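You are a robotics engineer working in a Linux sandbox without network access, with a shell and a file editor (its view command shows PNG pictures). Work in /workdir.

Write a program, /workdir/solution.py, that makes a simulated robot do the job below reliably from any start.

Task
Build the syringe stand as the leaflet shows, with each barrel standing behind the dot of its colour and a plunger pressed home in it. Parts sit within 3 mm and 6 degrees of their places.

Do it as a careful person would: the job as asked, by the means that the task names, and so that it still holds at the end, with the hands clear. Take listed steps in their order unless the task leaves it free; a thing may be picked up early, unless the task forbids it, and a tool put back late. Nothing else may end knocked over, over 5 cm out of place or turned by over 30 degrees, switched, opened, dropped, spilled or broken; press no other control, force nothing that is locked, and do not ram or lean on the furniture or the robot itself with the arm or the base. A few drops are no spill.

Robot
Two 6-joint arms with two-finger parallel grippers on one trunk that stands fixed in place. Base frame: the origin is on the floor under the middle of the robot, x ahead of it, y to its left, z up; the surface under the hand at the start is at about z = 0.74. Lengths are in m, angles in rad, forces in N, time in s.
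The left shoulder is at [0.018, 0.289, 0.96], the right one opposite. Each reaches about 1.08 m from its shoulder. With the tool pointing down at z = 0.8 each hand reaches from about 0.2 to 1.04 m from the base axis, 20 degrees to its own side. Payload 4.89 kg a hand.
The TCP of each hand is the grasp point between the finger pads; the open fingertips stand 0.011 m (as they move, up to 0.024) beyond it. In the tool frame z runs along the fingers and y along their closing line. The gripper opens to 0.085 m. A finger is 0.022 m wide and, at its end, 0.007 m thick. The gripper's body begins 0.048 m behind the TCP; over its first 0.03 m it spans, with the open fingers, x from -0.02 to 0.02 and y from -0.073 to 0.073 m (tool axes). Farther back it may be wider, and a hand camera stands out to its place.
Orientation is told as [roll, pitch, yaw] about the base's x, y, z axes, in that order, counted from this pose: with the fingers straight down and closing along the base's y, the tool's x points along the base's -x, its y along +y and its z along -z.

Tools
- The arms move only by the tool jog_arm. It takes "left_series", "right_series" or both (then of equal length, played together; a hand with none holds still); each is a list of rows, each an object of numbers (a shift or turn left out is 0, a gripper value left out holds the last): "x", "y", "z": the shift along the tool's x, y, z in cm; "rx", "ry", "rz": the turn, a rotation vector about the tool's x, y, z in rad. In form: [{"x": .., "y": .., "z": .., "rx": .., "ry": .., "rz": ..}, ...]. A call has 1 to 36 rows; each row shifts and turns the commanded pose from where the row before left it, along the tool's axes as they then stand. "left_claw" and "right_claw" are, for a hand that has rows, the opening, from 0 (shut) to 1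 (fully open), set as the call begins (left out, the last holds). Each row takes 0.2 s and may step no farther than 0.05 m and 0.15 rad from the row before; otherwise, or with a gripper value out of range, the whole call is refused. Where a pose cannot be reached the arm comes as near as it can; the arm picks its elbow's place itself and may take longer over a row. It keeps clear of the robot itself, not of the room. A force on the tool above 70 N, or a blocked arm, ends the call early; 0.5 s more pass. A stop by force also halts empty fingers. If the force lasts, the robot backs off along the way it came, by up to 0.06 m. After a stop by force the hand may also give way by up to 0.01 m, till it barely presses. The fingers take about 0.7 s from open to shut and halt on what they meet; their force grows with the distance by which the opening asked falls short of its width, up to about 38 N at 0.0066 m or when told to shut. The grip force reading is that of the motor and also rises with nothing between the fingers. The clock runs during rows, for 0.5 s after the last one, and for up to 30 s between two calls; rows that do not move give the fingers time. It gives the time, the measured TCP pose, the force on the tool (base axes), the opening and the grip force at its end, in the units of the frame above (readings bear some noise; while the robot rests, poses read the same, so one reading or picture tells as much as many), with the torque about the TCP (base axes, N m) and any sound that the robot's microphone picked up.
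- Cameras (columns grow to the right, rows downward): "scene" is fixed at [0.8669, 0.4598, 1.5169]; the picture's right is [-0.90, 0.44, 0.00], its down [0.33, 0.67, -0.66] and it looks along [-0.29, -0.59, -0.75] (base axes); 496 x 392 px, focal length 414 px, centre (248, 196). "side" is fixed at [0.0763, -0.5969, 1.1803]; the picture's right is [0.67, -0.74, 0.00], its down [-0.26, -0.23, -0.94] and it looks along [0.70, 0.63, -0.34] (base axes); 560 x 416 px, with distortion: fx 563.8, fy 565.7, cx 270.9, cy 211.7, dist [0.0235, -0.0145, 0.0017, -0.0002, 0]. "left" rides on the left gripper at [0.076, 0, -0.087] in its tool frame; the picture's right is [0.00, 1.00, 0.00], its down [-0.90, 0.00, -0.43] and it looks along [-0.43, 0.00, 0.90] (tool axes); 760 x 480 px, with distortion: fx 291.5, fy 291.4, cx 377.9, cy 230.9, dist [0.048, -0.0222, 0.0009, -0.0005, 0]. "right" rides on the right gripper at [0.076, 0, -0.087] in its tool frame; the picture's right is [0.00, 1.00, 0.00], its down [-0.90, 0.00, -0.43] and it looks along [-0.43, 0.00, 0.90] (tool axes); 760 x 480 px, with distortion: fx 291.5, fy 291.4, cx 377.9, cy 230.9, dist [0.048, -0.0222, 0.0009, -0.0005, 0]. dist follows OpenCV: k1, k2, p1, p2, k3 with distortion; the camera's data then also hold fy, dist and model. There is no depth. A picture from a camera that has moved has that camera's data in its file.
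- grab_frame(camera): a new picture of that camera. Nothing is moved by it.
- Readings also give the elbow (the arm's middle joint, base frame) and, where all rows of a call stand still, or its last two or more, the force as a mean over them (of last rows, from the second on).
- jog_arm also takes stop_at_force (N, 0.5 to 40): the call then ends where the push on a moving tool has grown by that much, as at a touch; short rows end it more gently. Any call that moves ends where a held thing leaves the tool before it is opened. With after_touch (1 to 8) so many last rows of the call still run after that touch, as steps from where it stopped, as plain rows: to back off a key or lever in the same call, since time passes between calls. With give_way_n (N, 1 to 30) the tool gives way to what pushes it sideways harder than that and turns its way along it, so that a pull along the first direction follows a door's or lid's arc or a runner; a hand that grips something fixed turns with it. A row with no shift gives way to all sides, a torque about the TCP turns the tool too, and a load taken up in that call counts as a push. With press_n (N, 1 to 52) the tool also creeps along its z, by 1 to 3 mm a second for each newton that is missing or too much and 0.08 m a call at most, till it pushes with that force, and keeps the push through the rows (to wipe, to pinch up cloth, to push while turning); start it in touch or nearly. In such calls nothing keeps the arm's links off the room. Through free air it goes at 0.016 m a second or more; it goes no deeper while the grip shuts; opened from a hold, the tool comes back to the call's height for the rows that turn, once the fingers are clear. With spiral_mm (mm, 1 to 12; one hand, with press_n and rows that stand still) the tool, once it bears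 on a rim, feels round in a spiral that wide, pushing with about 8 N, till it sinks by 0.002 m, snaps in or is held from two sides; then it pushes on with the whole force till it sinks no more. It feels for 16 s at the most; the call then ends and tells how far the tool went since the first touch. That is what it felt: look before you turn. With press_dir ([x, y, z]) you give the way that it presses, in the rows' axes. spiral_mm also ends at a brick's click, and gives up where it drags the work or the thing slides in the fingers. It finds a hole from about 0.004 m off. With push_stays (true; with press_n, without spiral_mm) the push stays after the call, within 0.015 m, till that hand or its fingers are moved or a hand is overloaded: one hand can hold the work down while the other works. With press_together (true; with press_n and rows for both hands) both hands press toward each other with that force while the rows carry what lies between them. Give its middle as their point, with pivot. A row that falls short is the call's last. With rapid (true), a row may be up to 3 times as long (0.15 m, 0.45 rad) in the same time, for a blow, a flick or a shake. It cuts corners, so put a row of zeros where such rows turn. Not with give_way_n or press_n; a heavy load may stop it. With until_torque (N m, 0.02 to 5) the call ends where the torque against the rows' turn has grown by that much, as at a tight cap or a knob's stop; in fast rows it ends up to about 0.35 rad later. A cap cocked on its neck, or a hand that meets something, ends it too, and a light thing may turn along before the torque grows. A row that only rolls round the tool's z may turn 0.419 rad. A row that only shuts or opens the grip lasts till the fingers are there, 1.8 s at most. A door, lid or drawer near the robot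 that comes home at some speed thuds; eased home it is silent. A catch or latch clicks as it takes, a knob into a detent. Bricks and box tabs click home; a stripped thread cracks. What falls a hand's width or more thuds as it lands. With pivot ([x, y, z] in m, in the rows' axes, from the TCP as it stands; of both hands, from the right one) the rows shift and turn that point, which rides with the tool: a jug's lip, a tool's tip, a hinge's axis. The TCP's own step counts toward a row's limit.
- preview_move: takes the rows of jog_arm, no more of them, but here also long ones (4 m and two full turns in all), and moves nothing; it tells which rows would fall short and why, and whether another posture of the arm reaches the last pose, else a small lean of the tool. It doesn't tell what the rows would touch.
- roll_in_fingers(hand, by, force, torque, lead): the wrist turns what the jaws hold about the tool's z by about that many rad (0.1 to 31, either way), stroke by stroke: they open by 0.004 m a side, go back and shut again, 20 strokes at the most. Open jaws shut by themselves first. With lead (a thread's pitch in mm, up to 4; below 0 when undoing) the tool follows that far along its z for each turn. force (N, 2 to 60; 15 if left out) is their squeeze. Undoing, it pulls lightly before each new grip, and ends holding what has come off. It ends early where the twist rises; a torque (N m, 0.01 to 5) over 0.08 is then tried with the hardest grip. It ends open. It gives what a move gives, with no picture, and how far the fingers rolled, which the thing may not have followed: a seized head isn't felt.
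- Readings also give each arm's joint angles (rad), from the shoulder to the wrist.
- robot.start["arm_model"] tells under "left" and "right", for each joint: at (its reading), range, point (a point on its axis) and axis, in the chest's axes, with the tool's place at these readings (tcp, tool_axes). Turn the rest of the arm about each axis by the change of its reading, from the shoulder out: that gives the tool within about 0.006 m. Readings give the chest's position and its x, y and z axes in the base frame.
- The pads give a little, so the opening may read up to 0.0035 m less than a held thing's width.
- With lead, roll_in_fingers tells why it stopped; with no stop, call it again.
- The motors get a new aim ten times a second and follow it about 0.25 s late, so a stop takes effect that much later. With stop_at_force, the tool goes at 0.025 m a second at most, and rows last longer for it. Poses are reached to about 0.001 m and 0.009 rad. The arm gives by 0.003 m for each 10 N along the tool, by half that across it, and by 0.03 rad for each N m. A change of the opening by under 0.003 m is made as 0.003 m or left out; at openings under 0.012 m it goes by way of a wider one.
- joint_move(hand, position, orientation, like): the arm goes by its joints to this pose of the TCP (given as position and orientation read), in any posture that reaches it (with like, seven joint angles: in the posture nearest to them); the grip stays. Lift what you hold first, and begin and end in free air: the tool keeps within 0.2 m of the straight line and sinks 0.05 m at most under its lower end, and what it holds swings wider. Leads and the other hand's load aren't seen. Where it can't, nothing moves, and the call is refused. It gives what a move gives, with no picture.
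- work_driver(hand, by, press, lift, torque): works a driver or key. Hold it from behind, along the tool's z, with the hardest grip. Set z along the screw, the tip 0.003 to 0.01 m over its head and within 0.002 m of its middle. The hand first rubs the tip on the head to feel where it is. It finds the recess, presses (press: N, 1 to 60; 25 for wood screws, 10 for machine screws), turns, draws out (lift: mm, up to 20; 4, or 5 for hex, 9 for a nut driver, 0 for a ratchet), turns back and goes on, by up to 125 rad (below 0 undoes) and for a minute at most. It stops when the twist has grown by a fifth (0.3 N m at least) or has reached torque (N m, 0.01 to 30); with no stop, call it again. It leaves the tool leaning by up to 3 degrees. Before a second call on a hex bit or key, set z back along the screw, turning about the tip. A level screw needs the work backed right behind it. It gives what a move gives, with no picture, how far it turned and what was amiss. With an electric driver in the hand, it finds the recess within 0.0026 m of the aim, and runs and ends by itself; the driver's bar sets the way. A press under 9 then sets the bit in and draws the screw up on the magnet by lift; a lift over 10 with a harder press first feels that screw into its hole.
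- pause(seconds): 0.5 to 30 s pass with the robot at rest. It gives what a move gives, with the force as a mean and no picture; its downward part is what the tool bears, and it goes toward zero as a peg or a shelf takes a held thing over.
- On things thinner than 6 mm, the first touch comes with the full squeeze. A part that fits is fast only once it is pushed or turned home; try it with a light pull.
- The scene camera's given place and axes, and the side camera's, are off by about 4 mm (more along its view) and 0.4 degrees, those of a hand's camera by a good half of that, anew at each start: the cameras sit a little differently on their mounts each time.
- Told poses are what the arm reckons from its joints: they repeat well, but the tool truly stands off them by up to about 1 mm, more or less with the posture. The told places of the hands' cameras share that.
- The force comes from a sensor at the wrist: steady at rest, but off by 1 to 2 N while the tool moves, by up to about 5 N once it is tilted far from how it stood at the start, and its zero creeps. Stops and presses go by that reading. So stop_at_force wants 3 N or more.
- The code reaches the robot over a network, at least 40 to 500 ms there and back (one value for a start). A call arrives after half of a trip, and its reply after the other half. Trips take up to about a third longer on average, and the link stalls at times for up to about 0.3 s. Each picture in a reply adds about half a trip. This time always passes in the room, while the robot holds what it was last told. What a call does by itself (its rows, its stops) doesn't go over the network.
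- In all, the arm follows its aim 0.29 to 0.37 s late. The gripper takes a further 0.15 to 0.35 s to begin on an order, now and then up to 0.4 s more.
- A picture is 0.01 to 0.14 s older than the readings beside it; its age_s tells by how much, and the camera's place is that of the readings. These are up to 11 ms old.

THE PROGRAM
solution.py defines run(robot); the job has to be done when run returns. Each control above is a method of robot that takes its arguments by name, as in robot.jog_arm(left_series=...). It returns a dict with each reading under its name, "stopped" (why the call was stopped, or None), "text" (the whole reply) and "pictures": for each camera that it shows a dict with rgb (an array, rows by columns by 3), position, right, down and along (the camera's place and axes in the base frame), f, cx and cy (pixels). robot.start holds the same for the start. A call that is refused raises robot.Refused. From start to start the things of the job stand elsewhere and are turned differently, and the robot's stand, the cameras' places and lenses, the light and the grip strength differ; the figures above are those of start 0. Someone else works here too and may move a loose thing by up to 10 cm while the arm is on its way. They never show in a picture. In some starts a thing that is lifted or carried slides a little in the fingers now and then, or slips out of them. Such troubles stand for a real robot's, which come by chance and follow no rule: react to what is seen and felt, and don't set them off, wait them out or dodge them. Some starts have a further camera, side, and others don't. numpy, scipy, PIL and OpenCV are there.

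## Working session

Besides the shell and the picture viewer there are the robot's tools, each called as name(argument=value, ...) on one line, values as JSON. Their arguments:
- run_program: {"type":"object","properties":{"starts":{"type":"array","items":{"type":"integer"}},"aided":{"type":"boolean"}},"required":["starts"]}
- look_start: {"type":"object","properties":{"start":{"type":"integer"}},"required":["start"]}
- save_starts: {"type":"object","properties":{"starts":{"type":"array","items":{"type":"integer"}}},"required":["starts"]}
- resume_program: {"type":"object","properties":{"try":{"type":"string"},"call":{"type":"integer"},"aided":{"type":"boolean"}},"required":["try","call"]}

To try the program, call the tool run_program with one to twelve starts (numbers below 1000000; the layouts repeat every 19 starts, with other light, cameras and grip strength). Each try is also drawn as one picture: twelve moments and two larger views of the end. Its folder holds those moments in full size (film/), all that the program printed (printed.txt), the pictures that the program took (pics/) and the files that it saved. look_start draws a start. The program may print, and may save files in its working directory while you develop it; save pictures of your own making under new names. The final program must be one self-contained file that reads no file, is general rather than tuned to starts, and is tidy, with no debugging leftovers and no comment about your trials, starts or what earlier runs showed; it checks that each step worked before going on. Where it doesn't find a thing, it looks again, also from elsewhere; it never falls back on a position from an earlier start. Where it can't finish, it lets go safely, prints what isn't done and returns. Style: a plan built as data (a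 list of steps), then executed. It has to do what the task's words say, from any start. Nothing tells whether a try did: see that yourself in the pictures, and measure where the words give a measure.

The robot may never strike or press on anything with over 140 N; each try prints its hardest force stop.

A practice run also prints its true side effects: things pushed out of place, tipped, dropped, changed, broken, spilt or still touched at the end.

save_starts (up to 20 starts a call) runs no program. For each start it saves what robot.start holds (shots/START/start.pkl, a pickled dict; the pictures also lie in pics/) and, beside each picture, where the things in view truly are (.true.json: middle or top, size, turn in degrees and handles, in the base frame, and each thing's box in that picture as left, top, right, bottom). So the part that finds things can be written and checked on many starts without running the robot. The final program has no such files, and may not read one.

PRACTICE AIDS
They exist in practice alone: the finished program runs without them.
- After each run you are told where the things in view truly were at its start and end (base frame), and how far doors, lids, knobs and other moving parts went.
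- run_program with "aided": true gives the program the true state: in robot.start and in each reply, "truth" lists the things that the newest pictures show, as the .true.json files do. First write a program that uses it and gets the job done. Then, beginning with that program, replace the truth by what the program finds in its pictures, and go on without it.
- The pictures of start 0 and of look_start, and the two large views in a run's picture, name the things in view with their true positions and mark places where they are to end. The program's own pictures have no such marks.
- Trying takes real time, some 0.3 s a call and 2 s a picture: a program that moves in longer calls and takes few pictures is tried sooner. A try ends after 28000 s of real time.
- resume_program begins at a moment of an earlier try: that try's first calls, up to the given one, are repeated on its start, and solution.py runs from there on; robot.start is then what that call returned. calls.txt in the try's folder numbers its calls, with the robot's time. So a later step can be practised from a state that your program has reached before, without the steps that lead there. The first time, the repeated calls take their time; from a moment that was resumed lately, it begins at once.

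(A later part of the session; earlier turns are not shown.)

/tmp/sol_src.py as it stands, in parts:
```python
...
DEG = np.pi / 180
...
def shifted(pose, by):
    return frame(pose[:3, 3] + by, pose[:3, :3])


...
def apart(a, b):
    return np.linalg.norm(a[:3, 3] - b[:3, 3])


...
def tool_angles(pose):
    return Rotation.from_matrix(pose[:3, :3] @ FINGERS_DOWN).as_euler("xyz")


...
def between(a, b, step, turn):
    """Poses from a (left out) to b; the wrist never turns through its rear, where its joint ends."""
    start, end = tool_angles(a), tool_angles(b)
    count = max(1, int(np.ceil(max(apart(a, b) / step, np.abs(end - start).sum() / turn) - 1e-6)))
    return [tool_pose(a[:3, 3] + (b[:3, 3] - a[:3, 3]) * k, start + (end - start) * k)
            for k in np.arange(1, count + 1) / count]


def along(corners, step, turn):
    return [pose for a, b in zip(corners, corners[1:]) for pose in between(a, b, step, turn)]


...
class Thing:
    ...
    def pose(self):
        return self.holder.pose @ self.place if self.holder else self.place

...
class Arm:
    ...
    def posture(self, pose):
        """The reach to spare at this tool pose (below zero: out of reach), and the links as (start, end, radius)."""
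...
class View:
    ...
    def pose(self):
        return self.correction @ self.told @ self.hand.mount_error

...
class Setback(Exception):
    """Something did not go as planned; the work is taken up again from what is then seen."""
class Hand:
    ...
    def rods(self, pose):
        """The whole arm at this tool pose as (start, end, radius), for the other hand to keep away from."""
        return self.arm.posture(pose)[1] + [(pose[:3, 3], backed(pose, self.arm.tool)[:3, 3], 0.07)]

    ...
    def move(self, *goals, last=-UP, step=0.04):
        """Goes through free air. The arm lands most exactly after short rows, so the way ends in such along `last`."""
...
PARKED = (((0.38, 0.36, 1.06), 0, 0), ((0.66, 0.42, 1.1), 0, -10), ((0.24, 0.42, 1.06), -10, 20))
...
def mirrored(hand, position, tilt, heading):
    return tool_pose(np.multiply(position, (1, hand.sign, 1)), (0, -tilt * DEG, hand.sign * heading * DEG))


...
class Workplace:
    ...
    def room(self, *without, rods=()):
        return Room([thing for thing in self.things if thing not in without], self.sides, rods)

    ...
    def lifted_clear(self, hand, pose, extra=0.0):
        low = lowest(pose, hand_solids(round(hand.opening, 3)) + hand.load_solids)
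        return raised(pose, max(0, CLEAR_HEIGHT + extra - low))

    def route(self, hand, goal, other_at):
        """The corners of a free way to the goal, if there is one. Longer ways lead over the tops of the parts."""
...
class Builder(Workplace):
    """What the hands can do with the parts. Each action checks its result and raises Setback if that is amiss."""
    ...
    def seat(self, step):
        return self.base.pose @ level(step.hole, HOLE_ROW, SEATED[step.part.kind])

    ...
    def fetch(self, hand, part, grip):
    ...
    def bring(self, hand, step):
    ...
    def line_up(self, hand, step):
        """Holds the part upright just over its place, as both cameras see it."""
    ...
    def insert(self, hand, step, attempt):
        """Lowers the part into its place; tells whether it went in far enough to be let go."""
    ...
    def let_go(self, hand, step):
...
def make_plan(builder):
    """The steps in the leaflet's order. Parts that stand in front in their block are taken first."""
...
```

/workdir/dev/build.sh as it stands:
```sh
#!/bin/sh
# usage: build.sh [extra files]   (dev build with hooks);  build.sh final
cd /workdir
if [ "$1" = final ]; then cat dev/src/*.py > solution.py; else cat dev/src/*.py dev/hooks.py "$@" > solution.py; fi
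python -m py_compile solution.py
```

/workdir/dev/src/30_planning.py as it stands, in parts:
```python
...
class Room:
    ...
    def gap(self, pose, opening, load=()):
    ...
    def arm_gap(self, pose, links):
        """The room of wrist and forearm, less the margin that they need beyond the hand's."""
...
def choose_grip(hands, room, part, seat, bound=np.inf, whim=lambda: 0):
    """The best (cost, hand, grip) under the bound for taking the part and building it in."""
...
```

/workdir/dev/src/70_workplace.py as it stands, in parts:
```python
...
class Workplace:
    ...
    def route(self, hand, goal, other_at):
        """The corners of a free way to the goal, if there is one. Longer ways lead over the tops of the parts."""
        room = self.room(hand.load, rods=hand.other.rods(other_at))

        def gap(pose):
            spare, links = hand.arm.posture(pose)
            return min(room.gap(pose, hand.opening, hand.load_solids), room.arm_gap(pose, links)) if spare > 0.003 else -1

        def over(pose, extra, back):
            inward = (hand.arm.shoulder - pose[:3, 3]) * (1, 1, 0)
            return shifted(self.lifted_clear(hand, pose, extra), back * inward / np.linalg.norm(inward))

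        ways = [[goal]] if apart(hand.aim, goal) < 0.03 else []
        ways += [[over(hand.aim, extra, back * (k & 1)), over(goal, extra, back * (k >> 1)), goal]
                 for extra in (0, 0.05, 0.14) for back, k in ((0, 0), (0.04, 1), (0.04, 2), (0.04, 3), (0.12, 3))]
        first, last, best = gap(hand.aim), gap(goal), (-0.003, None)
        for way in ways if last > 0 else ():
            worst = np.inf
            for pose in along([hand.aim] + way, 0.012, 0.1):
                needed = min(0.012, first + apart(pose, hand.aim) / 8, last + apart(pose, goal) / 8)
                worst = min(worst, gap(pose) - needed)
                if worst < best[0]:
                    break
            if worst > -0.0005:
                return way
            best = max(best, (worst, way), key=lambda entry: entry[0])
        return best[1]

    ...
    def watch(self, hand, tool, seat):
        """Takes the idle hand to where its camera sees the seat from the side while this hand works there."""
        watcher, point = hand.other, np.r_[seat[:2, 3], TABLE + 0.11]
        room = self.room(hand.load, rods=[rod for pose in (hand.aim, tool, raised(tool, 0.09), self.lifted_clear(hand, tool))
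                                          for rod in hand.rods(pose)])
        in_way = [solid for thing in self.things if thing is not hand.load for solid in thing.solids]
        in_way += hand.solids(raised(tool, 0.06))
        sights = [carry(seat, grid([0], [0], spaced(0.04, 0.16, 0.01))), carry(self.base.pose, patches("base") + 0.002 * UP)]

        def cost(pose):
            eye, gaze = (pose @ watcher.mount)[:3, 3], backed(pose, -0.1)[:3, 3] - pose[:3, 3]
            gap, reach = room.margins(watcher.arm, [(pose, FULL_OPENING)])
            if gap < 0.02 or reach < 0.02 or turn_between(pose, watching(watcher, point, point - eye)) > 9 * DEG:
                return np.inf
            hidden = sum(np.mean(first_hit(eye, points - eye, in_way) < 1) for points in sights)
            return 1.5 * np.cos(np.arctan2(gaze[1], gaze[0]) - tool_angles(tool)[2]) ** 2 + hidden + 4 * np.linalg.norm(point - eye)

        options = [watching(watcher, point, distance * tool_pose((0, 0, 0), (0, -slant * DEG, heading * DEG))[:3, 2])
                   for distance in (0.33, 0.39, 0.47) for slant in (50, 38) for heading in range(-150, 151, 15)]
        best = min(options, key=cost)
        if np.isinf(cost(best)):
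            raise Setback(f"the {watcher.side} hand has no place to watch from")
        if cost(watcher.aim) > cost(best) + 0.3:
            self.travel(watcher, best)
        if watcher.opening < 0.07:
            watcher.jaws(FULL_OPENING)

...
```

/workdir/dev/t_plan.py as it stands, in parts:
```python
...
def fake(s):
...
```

```bash
cd /workdir/dev; cat > t_x.py <<'E'
from t_plan import *
import traceback
def ang(p): return '%.3f %.3f %.3f'%tuple(p[:3,3])+' r%.0f t%.0f h%.0f'%tuple(tool_angles(p)/DEG*(1,-1,1))
for s in map(int,sys.argv[1:]):
    b=fake(s)
    for st in make_plan(b)[:7]:
        p=st.part; b.kind=p.kind
        try:
            c,h,g=choose_grip(b.hands,b.room(p),p,b.seat(st)); pk=ang(p.pose@g); p0=p.pose
            def travel(hand,goal,last=None): b.g=(hand,goal,hand.aim,hand.other.aim); Builder.travel(b,hand,goal)
            b.travel=travel
            b.fetch(h,p,g); b.bring(h,st); b.line_up(h,st); b.insert(h,st,0); b.let_go(h,st)
        except Setback as e:
            print(s,st,e,'| cost %.1f'%c,h.side,'pick',pk); h,goal,a,o=b.g; print('   ',h.side,ang(a),'->',ang(goal),'other',ang(o))
            r=b.room(h.load,rods=h.other.rods(o))
            for q in along([a,b.lifted_clear(h,a),b.lifted_clear(h,goal),goal],.05,.3):
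                sp,li=h.arm.posture(q); print('      ',ang(q),'%.3f %.4f %.4f'%(sp,r.gap(q,h.opening,h.load_solids),r.arm_gap(q,li) if li else -1))
            print([b.route(h.other,mirrored(h.other,*q),h.aim) is not None for q in PARKED],[b.route(h,goal,mirrored(h.other,*q)) is not None for q in PARKED])
            break
E
python t_x.py 0 > /tmp/p1.txt & python t_x.py 18 > /tmp/p2.txt; wait; cat /tmp/p1.txt /tmp/p2.txt
```

```text
0 build in the red barrel there is no free way for the left hand | cost 3.3 right pick 0.753 -0.350 0.840 r0 t45 h69
    left 0.380 0.360 1.060 r0 t-0 h0 -> 0.793 0.166 1.083 r0 t40 h-105 other 0.653 0.046 1.000 r-0 t45 h-33
       0.380 0.360 1.060 r0 t-0 h0 0.145 0.2969 0.1022
       0.421 0.341 1.062 r-0 t4 h-10 0.156 0.2985 0.0705
       0.463 0.321 1.065 r0 t8 h-21 0.170 0.3001 0.0438
       0.504 0.302 1.067 r0 t12 h-32 0.187 0.3019 0.0233
       0.545 0.283 1.069 r0 t16 h-42 0.209 0.3039 0.0109
       0.586 0.263 1.071 r0 t20 h-52 0.237 0.3059 0.0097
       0.628 0.244 1.074 r0 t24 h-63 0.273 0.3081 0.0052
       0.669 0.224 1.076 r0 t28 h-73 0.251 0.3104 0.0065
       0.710 0.205 1.078 r0 t32 h-84 0.198 0.3129 0.0149
       0.751 0.186 1.080 r0 t36 h-94 0.137 0.3154 0.0294
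       0.793 0.166 1.083 r0 t40 h-105 0.068 0.3181 0.0487
       0.793 0.166 1.083 r0 t40 h-105 0.068 0.3181 0.0487
[True, True, False] [True, True, True]
18 build in the yellow barrel there is no free way for the right hand | cost 4.7 left pick 0.718 0.229 0.833 r0 t35 h-21
    right 0.380 -0.360 1.060 r0 t-0 h0 -> 0.793 -0.254 1.084 r0 t40 h105 other 0.648 -0.120 0.993 r-0 t35 h24
       0.380 -0.360 1.060 r0 t-0 h0 0.144 0.2969 0.0754
       0.426 -0.348 1.063 r0 t4 h12 0.157 0.2988 0.0484
       0.472 -0.336 1.065 r0 t9 h23 0.172 0.3009 0.0265
       0.518 -0.325 1.068 r0 t13 h35 0.191 0.3031 0.0137
       0.563 -0.313 1.071 r0 t18 h47 0.218 0.3055 0.0115
       0.609 -0.301 1.073 r0 t22 h58 0.253 0.3080 0.0043
       0.655 -0.289 1.076 r0 t27 h70 0.268 0.3107 0.0063
       0.701 -0.278 1.079 r0 t31 h82 0.211 0.3135 0.0182
       0.747 -0.266 1.082 r0 t36 h93 0.144 0.3165 0.0382
       0.793 -0.254 1.084 r0 t40 h105 0.068 0.3197 0.0640
       0.793 -0.254 1.084 r0 t40 h105 0.068 0.3197 0.0640
[True, True, False] [True, True, True]
```

```bash
cd /workdir/dev; python - <<'E'
p='src/70_workplace.py'; s=open(p).read()
s=s.replace('''        first, last, best = gap''','''        ways += [[way[0], shifted(between(*way[:2], apart(*way[:2]) / 2 + 1e-4, 9)[0], (0, hand.sign * out, 0)), *way[1:]]
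                 for out in (0.06, 0.14) for way in ways[-15::5]]
        first, last, best = gap''')
old=s[s.index("        best = min(options, key=cost)"):s.index("        if watcher.opening < 0.07")]
s=s.replace(old,'''        staying = cost(watcher.aim) - 0.3
        for price, pose in sorted(((cost(pose), pose) for pose in options), key=lambda option: option[0]):
            if price >= staying:
                break
            if way := self.route(watcher, pose, hand.aim):
                watcher.move(*way)
                break
        if np.isinf(cost(watcher.aim)):
            raise Setback(f"the {watcher.side} hand has no place to watch from")
''').replace("if gap < 0.02 or reach < 0.02 or","if gap < least or reach < least or").replace("def cost(pose):\n            eye","def cost(pose, least=0.02):\n            eye").replace("if np.isinf(cost(watcher.aim)):","if np.isinf(cost(watcher.aim, 0.015)):")
open(p,'w').write(s)
E
python t_plan.py 0 > /tmp/p1.txt & python t_plan.py 18 > /tmp/p2.txt; wait; cat /tmp/p1.txt /tmp/p2.txt; ./build.sh
```

```text
0 25s 180 r1.0 t30 9>12 w-102/39|l1.3 t30 -18>-18 w108/39|r1.5 t-0 95>102 w-147/39|l3.0 t45 27>-78 w93/39|r3.3 t45 69>-33 w-72/39|l4.2 t40 27>12 w93/39|r3.5 t40 24>12 w-102/39|r1.5 t50 9>12 w-102/39|r1.5 t50 9>12 w-102/43|l1.8 t45 -3>-18 w108/39|l1.8 t45 -3>-3 w93/42
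18 24s 178 r0.9 t30 -4>9 w-99/39|l1.1 t30 -21>-21 w96/39|l0.8 t-0 -76>-66 w96/39|l2.1 t50 16>-29 w103/39|r2.1 t50 41>-21 w-84/39|l4.7 t35 -21>24 w81/39|r3.4 t40 -4>24 w-84/39|r1.6 t50 11>24 w-84/43|r1.5 t50 -4>24 w-84/46|l1.7 t50 -6>-36 w81/39|l1.8 t50 -6>-36 w81/41
```

run_program(starts=[0,1,12], aided=true)

```text
start 0: the program ran to its end; ended at 149 s after 47 calls; force stops 0; side effects: stand post is still touched; picture: runs/015_start0/film.png
truly, at the start (base frame, m): syringe stand base middle [0.749, -0.083, 0.758], turned -78.0 degrees; stand post middle [0.626, 0.181, 0.797], turned -63.0 degrees; stand post middle [0.697, -0.341, 0.797], turned -66.0 degrees; stand rail middle [0.583, -0.148, 0.757], turned -85.0 degrees; syringe barrel middle [0.756, -0.341, 0.805], turned 24.0 degrees; syringe barrel middle [0.707, 0.251, 0.805], turned -63.0 degrees; syringe barrel middle [0.781, -0.275, 0.805], turned -66.0 degrees; syringe barrel middle [0.685, 0.184, 0.805], turned 27.0 degrees; syringe plunger middle [0.802, -0.32, 0.794], turned -66.0 degrees; syringe plunger middle [0.73, 0.207, 0.794], turned -63.0 degrees; syringe plunger middle [0.736, -0.296, 0.794], turned -66.0 degrees; syringe plunger middle [0.663, 0.228, 0.794], turned -63.0 degrees; drying block middle [0.672, 0.205, 0.758], turned -63.0 degrees; rail rest middle [0.583, -0.148, 0.746], turned -85.0 degrees; drying block middle [0.744, -0.319, 0.758], turned -66.0 degrees
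truly, at the end (base frame, m): syringe stand base middle [0.749, -0.083, 0.758], turned -78.0 degrees; stand post middle [0.626, 0.181, 0.797], turned -63.0 degrees; stand post middle [0.735, -0.186, 0.939], turned -80.0 degrees; stand rail middle [0.583, -0.148, 0.757], turned -85.0 degrees; syringe barrel middle [0.756, -0.34, 0.805], turned 24.0 degrees; syringe barrel middle [0.707, 0.251, 0.805], turned -63.0 degrees; syringe barrel middle [0.781, -0.275, 0.805], turned -66.0 degrees; syringe barrel middle [0.685, 0.184, 0.805], turned 27.0 degrees; syringe plunger middle [0.801, -0.32, 0.794], turned -66.0 degrees; syringe plunger middle [0.73, 0.207, 0.794], turned -63.0 degrees; syringe plunger middle [0.735, -0.295, 0.794], turned -66.0 degrees; syringe plunger middle [0.663, 0.228, 0.794], turned -63.0 degrees; drying block middle [0.744, -0.318, 0.758], turned -66.0 degrees; rail rest middle [0.583, -0.148, 0.746], turned -85.0 degrees; syringe leaflet middle [0.991, -0.035, 0.873], turned -92.0 degrees; drying block middle [0.672, 0.205, 0.758], turned -63.0 degrees
Setback while trying to build in the post: the post cannot be built in as it is held.
CRASH build in the post RuntimeError('no recovery yet')
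VERDICT False po187.6 po149.9 ra199.4 ba206.2/-75 ba218.3/12 ba172.5/12 ba126.8/12 pl223.9 pl240.1 pl197.1 pl155.7

start 1: the program ran to its end; ended at 140 s after 52 calls; force stops 0; side effects: stand post is still touched; picture: runs/015_start1/film.png
truly, at the start (base frame, m): syringe stand base middle [0.819, 0.071, 0.758], turned -73.0 degrees; stand post middle [0.683, 0.337, 0.797], turned -96.0 degrees; stand post middle [0.737, -0.172, 0.797], turned -76.0 degrees; stand rail middle [0.622, 0.051, 0.757], turned -105.0 degrees; syringe barrel middle [0.795, -0.182, 0.805], turned 14.0 degrees; syringe barrel middle [0.789, 0.351, 0.805], turned -96.0 degrees; syringe barrel middle [0.831, -0.122, 0.805], turned -76.0 degrees; syringe barrel middle [0.734, 0.306, 0.805], turned -6.0 degrees; syringe plunger middle [0.844, -0.17, 0.794], turned -76.0 degrees; syringe plunger middle [0.784, 0.301, 0.794], turned -96.0 degrees; syringe plunger middle [0.783, -0.134, 0.794], turned -76.0 degrees; syringe plunger middle [0.739, 0.356, 0.794], turned -96.0 degrees; drying block middle [0.735, 0.331, 0.758], turned -96.0 degrees; drying block middle [0.787, -0.159, 0.758], turned -76.0 degrees; rail rest middle [0.622, 0.051, 0.746], turned -105.0 degrees; syringe leaflet middle [1.019, 0.135, 0.873], turned -89.0 degrees
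truly, at the end (base frame, m): syringe stand base middle [0.819, 0.071, 0.758], turned -73.0 degrees; stand post middle [0.683, 0.337, 0.797], turned -96.0 degrees; stand post middle [0.865, -0.045, 0.813], turned -164.0 degrees; stand rail middle [0.622, 0.051, 0.757], turned -105.0 degrees; syringe barrel middle [0.795, -0.183, 0.805], turned 15.0 degrees; syringe barrel middle [0.789, 0.351, 0.805], turned -96.0 degrees; syringe barrel middle [0.831, -0.122, 0.805], turned -75.0 degrees; syringe barrel middle [0.734, 0.306, 0.805], turned -6.0 degrees; syringe plunger middle [0.844, -0.17, 0.794], turned -75.0 degrees; syringe plunger middle [0.784, 0.301, 0.794], turned -96.0 degrees; syringe plunger middle [0.783, -0.134, 0.794], turned -75.0 degrees; syringe plunger middle [0.739, 0.356, 0.794], turned -96.0 degrees; drying block middle [0.787, -0.159, 0.758], turned -75.0 degrees; syringe leaflet middle [1.019, 0.135, 0.873], turned -89.0 degrees; rail rest middle [0.622, 0.051, 0.746], turned -105.0 degrees; drying block middle [0.735, 0.331, 0.758], turned -96.0 degrees
Setback while trying to build in the post: the post cannot be built in as it is held.
CRASH build in the post RuntimeError('no recovery yet')
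VERDICT False po192.5 po20.4 ra218.1 ba182.0/67 ba218.1/-2 ba174.0/-2 ba131.1/-2 pl166.9 pl211.7 pl196.5 pl160.6

start 12: the program ran to its end; ended at 175 s after 66 calls; force stops 0; side effects: none; picture: runs/015_start12/film.png
truly, at the start (base frame, m): syringe stand base middle [0.921, 0.019, 0.758], turned -84.0 degrees; stand post middle [0.822, 0.278, 0.797], turned -97.0 degrees; stand post middle [0.819, -0.25, 0.797], turned -92.0 degrees; stand rail middle [0.767, -0.037, 0.757], turned -62.0 degrees; syringe barrel middle [0.872, -0.276, 0.805], turned -2.0 degrees; syringe barrel middle [0.928, 0.29, 0.805], turned -97.0 degrees; syringe barrel middle [0.923, -0.228, 0.805], turned -92.0 degrees; syringe barrel middle [0.872, 0.246, 0.805], turned -7.0 degrees; syringe plunger middle [0.922, -0.278, 0.794], turned -92.0 degrees; syringe plunger middle [0.922, 0.24, 0.794], turned -97.0 degrees; syringe plunger middle [0.873, -0.226, 0.794], turned -92.0 degrees; syringe plunger middle [0.879, 0.296, 0.794], turned -97.0 degrees; drying block middle [0.874, 0.271, 0.758], turned -97.0 degrees; drying block middle [0.871, -0.251, 0.758], turned -92.0 degrees; rail rest middle [0.767, -0.037, 0.746], turned -62.0 degrees
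truly, at the end (base frame, m): syringe stand base middle [0.921, 0.025, 0.758], turned -84.0 degrees; stand post middle [0.822, 0.278, 0.797], turned -97.0 degrees; stand post middle [1.045, -0.231, 0.749], turned 136.0 degrees; stand rail middle [0.767, -0.037, 0.757], turned -62.0 degrees; syringe barrel middle [0.872, -0.276, 0.805], turned -2.0 degrees; syringe barrel middle [0.928, 0.29, 0.805], turned -97.0 degrees; syringe barrel middle [0.923, -0.228, 0.805], turned -92.0 degrees; syringe barrel middle [0.872, 0.246, 0.805], turned -7.0 degrees; syringe plunger middle [0.922, -0.278, 0.794], turned -92.0 degrees; syringe plunger middle [0.922, 0.24, 0.794], turned -97.0 degrees; syringe plunger middle [0.873, -0.226, 0.794], turned -92.0 degrees; syringe plunger middle [0.879, 0.296, 0.794], turned -97.0 degrees; drying block middle [0.871, -0.251, 0.758], turned -92.0 degrees; rail rest middle [0.767, -0.037, 0.746], turned -62.0 degrees; syringe leaflet middle [1.165, 0.037, 0.873], turned -77.0 degrees; drying block middle [0.874, 0.271, 0.758], turned -97.0 degrees
Setback while trying to build in the post: the post is not in its place.
CRASH build in the post RuntimeError('no recovery yet')
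VERDICT False po170.9 po184.3 ra187.6 ba159.9/77 ba205.0/77 ba231.4/-8 ba186.0/-8 pl149.8 pl194.6 pl239.7 pl198.0
```

```bash
cd /workdir; cat runs/015_start0/log.txt runs/015_start1/log.txt runs/015_start12/log.txt | cut -c1-190
```

```text
  77.2  21   calib left [0.3  0.84 0.74 0.87 0.73 0.78 0.86] [-1.8 -1.  -3.6] err   1.5   0.9  -0.9 dyaw 0.1
 109.9  32   calib right [0.58 0.86 0.71 0.89 0.87 0.87 0.69] [-0.9  0.7  2.1] err   1.3   1.0  -1.5 dyaw 0.1
 109.9  32    base err   1.3   1.0  -1.5 dyaw 0.1
 109.9  32    block err   0.3   0.5  -0.5 dyaw 0.3
 109.9  32    block err   1.5   1.5  -0.3 dyaw 0.6
 109.9  32    rest err   1.5   0.7  -0.3
 109.9  32    leaflet 
 109.9  32 == build in the post 0.112
 109.9  32   fetch right 0.693 -0.340 0.809 r0 t30 h10 ahead 10.0
 120.9  35     track r block q 0.77 c 0.91 err   1.1   1.3  -1.0 dyaw 0.6
 124.5  37     track r block q 0.76 c 0.88 err   1.2   1.2  -1.4 dyaw 0.7
 124.5  37     track rr post q 0.96 c 0.94 err   1.0   1.6  -1.7 rel  -0.3   0.6  -0.2 lean 0.1/0
 133.2  40   fetched op 0.0175
 133.2  40   bring
 143.1  42     watch 0.784 -0.003 1.082 r0 t40 h-90
 143.1  44     track r base q 0.89 c 0.95 err   1.0   1.0  -1.1 dyaw 0.1
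 143.1  44     track l base q 0.83 c 0.80 err   1.5   0.8  -0.2 dyaw 0.1
 143.1  44     load 69 q [0.61 0.53 0.44 0.56 0.45 0.54] moved 37.2 87.8 err  -5.1  -1.1  -2.7 rel  -6.1  -2.1  -1.7 lean 87.7/0 op 0.0175
 143.1  44   line_up
 143.1  44 !!!! line_up the post cannot be built in as it is held fits [0.41 0.42 0.46]
 143.1  44   recover
 143.1  44 Traceback (most recent call last):
  File "solution.py", line 1447, in run
    getattr(builder, step.action)(step)
    ~~~~~~~~~~~~~~~~~~~~~~~~~~~~~^^^^^^
  File "solution.py", line 1495, in g
    r=f(self,*a,**k)
  File "solution.py", line 1288, in build_in
    self.line_up(hand, step)
    ~~~~~~~~~~~~^^^^^^^^^^^^
  File "solution.py", line 1495, in g
    r=f(self,*a,**k)
  File "solution.py", line 1341, in line_up
    hover = raised(self.seated_tool(hand, step), ENTRY[part.kind] + HOVER)
                   ~~~~~~~~~~~~~~~~^^^^^^^^^^^^
  File "solution.py", line 1325, in seated_tool
    raise Setback(f"the {hand.load.name} cannot be built in as it is held")
<run_path>.Setback: the post cannot be built in as it is held

During handling of the above exception, another exception occurred:

Traceback (most recent call last):
  File "solution.py", line 1558, in run
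    try: _run(robot)
         ~~~~^^^^^^^
  File "solution.py", line 1452, in run
    builder.recover()
    ~~~~~~~~~~~~~~~^^
  File "solution.py", line 1495, in g
    r=f(self,*a,**k)
  File "solution.py", line 1406, in recover
    raise RuntimeError("no recovery yet")
RuntimeError: no recovery yet

 143.1  47 VERDICT False po187.6 po149.9 ra199.4 ba206.2/-75 ba218.3/12 ba172.5/12 ba126.8/12 pl223.9 pl240.1 pl197.1 pl155.7
 143.1  47 cpu 38
  67.6  20   calib left [0.58 0.83 0.81 0.87 0.7  0.72 0.79] [-0.6  1.3 -0.4] err  -1.3   0.0   0.1 dyaw -0.1
  96.3  31   calib right [0.28 0.85 0.77 0.89 0.87 0.86 0.65] [ 0.8  0.2 -3.9] err  -0.9  -1.6  -0.3 dyaw 0.1
  96.3  31    base err  -0.9  -1.6  -0.3 dyaw 0.1
  96.3  31    block err   0.3  -1.6  -1.5 dyaw 0.2
  96.3  31    block err   1.1   0.6  -2.4 dyaw -0.3
  96.3  31    rest err   0.7  -1.3  -2.8
  96.3  31    leaflet 
  96.3  31 == build in the post 0.112
  96.3  31   fetch right 0.732 -0.175 0.808 r-0 t30 h14 ahead 10.0
 106.4  34     track r block q 0.61 c 0.87 err  -0.4  -1.3  -0.6 dyaw 0.6
 109.5  36     track r block q 0.50 c 0.87 err  -0.6  -1.1  -0.2 dyaw 0.6
 109.5  36     track rr post q 0.95 c 0.94 err  -1.3  -1.3  -0.5 rel  -0.4   0.3  -0.3 lean 1.0/0
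 116.8  39   fetched op 0.018
 116.8  39   bring
 126.1  41     watch 0.860 0.151 1.085 r0 t40 h-90
 126.1  43     track r base q 0.86 c 0.95 err  -1.0  -1.6  -0.5 dyaw 0.1
 126.1  43     track l base q 0.84 c 0.88 err  -0.9   0.5  -0.2 dyaw 0.0
 126.1  43     load 69 q [0.65 0.44 0.56 0.45 0.66 0.42] moved 25.2 52.4 err  -1.7  -0.6  -6.7 rel  -0.8   1.0  -6.2 lean 52.3/1 op 0.018
 126.1  43   line_up
 135.2  46     track rl base q 0.89 c 0.91 err  -0.9  -1.7  -0.6 dyaw 0.1
 135.2  46     load 9 q [0.63 0.95 0.5  0.95 0.67 0.92] moved 9.6 5.2 err  -3.3   8.3   2.2 rel  -2.4  10.0   2.8 lean 5.2/53 op 0.018
 137.9  49     track rl base q 0.87 c 0.88 err  -1.1  -1.6  -0.4 dyaw 0.1
 137.9  49     load 9 q [0.64 0.89 0.54 0.88 0.69 0.85] moved 4.9 2.1 err  -3.9   8.6   6.0 rel  -2.8  10.2   6.4 lean 2.3/49 op 0.018
 137.9  49 !!!! line_up the post cannot be built in as it is held fits [0.68 0.69 0.85]
 137.9  49   recover
 137.9  49 Traceback (most recent call last):
  File "solution.py", line 1447, in run
    getattr(builder, step.action)(step)
    ~~~~~~~~~~~~~~~~~~~~~~~~~~~~~^^^^^^
  File "solution.py", line 1495, in g
    r=f(self,*a,**k)
  File "solution.py", line 1288, in build_in
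    self.line_up(hand, step)
    ~~~~~~~~~~~~^^^^^^^^^^^^
  File "solution.py", line 1495, in g
    r=f(self,*a,**k)
  File "solution.py", line 1341, in line_up
    hover = raised(self.seated_tool(hand, step), ENTRY[part.kind] + HOVER)
                   ~~~~~~~~~~~~~~~~^^^^^^^^^^^^
  File "solution.py", line 1325, in seated_tool
    raise Setback(f"the {hand.load.name} cannot be built in as it is held")
<run_path>.Setback: the post cannot be built in as it is held

During handling of the above exception, another exception occurred:

Traceback (most recent call last):
  File "solution.py", line 1558, in run
    try: _run(robot)
         ~~~~^^^^^^^
  File "solution.py", line 1452, in run
    builder.recover()
    ~~~~~~~~~~~~~~~^^
  File "solution.py", line 1495, in g
    r=f(self,*a,**k)
  File "solution.py", line 1406, in recover
    raise RuntimeError("no recovery yet")
RuntimeError: no recovery yet

 137.9  52 VERDICT False po192.5 po20.4 ra218.1 ba182.0/67 ba218.1/-2 ba174.0/-2 ba131.1/-2 pl166.9 pl211.7 pl196.5 pl160.6
 137.9  52 cpu 40
  65.4  20   calib left [0.25 0.96 0.93 0.9  0.89 0.86 0.89] [-0.6  1.5  4.2] err  -0.8  -0.7  -1.3 dyaw -0.0
  94.8  31   calib right [0.31 0.95 0.94 0.91 0.88 0.87 0.89] [-1.4 -0.1  1.8] err   0.9  -1.4   0.3 dyaw -0.2
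  94.8  31    base err   0.9  -1.4   0.3 dyaw -0.2
  94.8  31    block err  -0.1  -1.6   1.5 dyaw -0.1
  94.8  31    block err   0.9  -0.7  -0.3 dyaw 0.2
  94.8  31    rest err  -0.1  -0.5   0.4
  94.8  31    leaflet 
  94.8  31 == build in the post 0.112
  94.8  31   fetch right 0.815 -0.250 0.809 r-0 t30 h-2 ahead 10.0
 105.0  34     track r block q 0.72 c 0.91 err   0.7  -1.2   0.0 dyaw 0.3
 107.9  36     track r block q 0.67 c 0.84 err   0.8  -1.2   0.1 dyaw 0.4
 107.9  36     track rr post q 0.96 c 0.75 err   0.3  -0.7  -0.2 rel  -0.6   0.7  -0.5 lean 1.3/0
 115.2  39   fetched op 0.018
 115.2  39   bring
 124.2  41     watch 0.897 0.087 1.084 r0 t40 h-75
 124.2  43     track r base q 0.87 c 0.97 err   0.7  -1.3   0.6 dyaw -0.2
 124.2  43     track l base q 0.77 c 0.91 err  -0.5  -0.2  -0.2 dyaw -0.1
 124.2  43     load 69 q [0.72 0.47 0.7  0.47 0.73 0.47] moved 1.8 1.0 err   1.7  -1.6  -0.5 rel   0.9  -0.3  -1.1 lean 1.1/1 op 0.018
 124.2  43   line_up
 130.7  46     track rl base q 0.88 c 0.93 err   0.7  -1.4   0.6 dyaw -0.2
 130.7  46     load 69 q [0.73 0.3  0.77 0.31 0.81 0.3 ] moved 13.1 42.8 err  -6.2  -2.7  -6.6 rel  -7.0  -1.4  -7.2 lean 42.8/2 op 0.018
 141.9  49     track rl base q 0.49 c 0.95 err   0.8  -1.9  -0.1 dyaw 0.0
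 141.9  49     load 9 q [0.52 0.83 0.5  0.95 0.56 0.71] moved 10.9 5.5 err   6.2   8.0 -10.1 rel   5.4   9.9  -9.9 lean 5.5/45 op 0.018
 144.7  52     track rl base q 0.58 c 0.95 err   1.0  -1.7  -0.2 dyaw 0.0
 144.7  52     load 9 q [0.49 0.84 0.52 0.86 0.41 0.94] moved 12.2 2.9 err   4.0   7.9   3.1 rel   3.0   9.7   3.3 lean 2.9/50 op 0.018
 147.6  55     track rl base q 0.50 c 0.95 err   0.7  -1.6  -0.3 dyaw 0.1
 147.6  55     load 9 q [0.53 0.78 0.43 0.83 0.56 0.75] moved 4.0 5.5 err   6.7   7.2   4.9 rel   5.9   8.8   5.2 lean 5.4/48 op 0.018
 150.7  56       * stopped in row 9 (right hand): the force on the tool changed by as muc  [1.1, -1.0, 1.5] [0.9345, -0.1094, 0.8124]
 150.7  56     spiral
 168.1  59     track rl base q 0.36 c 0.94 err   1.2  -2.5  -0.5 dyaw 0.2
 168.1  59     load 9 q [0.64 0.86 0.55 0.76 0.59 0.79] moved 7.3 0.2 err   7.2   9.6  -1.1 rel   6.0  12.0  -0.7 lean 6.8/55 op 0.018
 168.1  59   insert True 0.939 -0.113 0.808 r-0 t-18 h-113 height -2.2
 168.1  59   let_go
 174.4  63     track rl base q 0.38 c 0.96 err   1.3  -2.2  -0.4 dyaw 0.2
 174.4  63     seated post q 0.07 c 0.08 err -100.7 143.5  47.3 rel -102.1 145.7  47.7 lean 0.0/90 skew 61.4
 174.4  63 !!!! let_go the post is not in its place fits [0.96 0.07 0.08]
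 174.4  63   recover
 174.4  63 Traceback (most recent call last):
  File "solution.py", line 1447, in run
    getattr(builder, step.action)(step)
    ~~~~~~~~~~~~~~~~~~~~~~~~~~~~~^^^^^^
  File "solution.py", line 1495, in g
    r=f(self,*a,**k)
  File "solution.py", line 1290, in build_in
    return self.let_go(hand, step)
           ~~~~~~~~~~~^^^^^^^^^^^^
  File "solution.py", line 1495, in g
    r=f(self,*a,**k)
  File "solution.py", line 1370, in let_go
    raise Setback(f"the {part.name} is not in its place")
<run_path>.Setback: the post is not in its place

During handling of the above exception, another exception occurred:

Traceback (most recent call last):
  File "solution.py", line 1558, in run
    try: _run(robot)
         ~~~~^^^^^^^
  File "solution.py", line 1452, in run
    builder.recover()
    ~~~~~~~~~~~~~~~^^
  File "solution.py", line 1495, in g
    r=f(self,*a,**k)
  File "solution.py", line 1406, in recover
    raise RuntimeError("no recovery yet")
RuntimeError: no recovery yet

 174.4  66 VERDICT False po170.9 po184.3 ra187.6 ba159.9/77 ba205.0/77 ba231.4/-8 ba186.0/-8 pl149.8 pl194.6 pl239.7 pl198.0
 174.4  66 cpu 43
```

```bash
cd /workdir && ls dev dev/src runs && wc -l dev/src/* dev/*.py
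```

```text
dev:
aided_job.py
build.sh
data.py
e1.py
e2.py
e3.py
e4.py
e5.py
e6.py
ecommon.py
geo.py
hooks.py
lib0.py
load.py
shots.py
src
t_cal.py
t_col.py
t_dim.py
t_hand.py
t_lay.py
t_plan.py
t_search.py
t_x.py
truth.py
x1.py
x2.py
x3.py
xcommon.py

dev/src:
10_geometry.py
20_shapes.py
30_planning.py
40_camera.py
45_fit.py
50_search.py
60_hand.py
70_workplace.py
80_job.py
90_plan.py

runs:
002_start0
003_start12
004_start0
005_start0
006_start0
007_start0
008_start0
009_start0
010_start0
011_start0
011_start1
011_start2
011_start3
012_start1
014_start10
014_start11
014_start12
014_start13
014_start4
014_start5
014_start6
014_start7
014_start8
014_start9
015_start0
015_start1
015_start12
   106 dev/src/10_geometry.py
   224 dev/src/20_shapes.py
   156 dev/src/30_planning.py
   103 dev/src/40_camera.py
   129 dev/src/45_fit.py
   144 dev/src/50_search.py
   102 dev/src/60_hand.py
   249 dev/src/70_workplace.py
   199 dev/src/80_job.py
    41 dev/src/90_plan.py
   145 dev/aided_job.py
    61 dev/data.py
    20 dev/e1.py
    29 dev/e2.py
     9 dev/e3.py
    48 dev/e4.py
    28 dev/e5.py
    28 dev/e6.py
    14 dev/ecommon.py
    22 dev/geo.py
   110 dev/hooks.py
    43 dev/lib0.py
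     7 dev/load.py
     3 dev/shots.py
    12 dev/t_cal.py
    24 dev/t_col.py
    38 dev/t_dim.py
    25 dev/t_hand.py
     7 dev/t_lay.py
    36 dev/t_plan.py
    16 dev/t_search.py
    19 dev/t_x.py
     7 dev/truth.py
    11 dev/x1.py
    22 dev/x2.py
    13 dev/x3.py
    14 dev/xcommon.py
  2264 total
```

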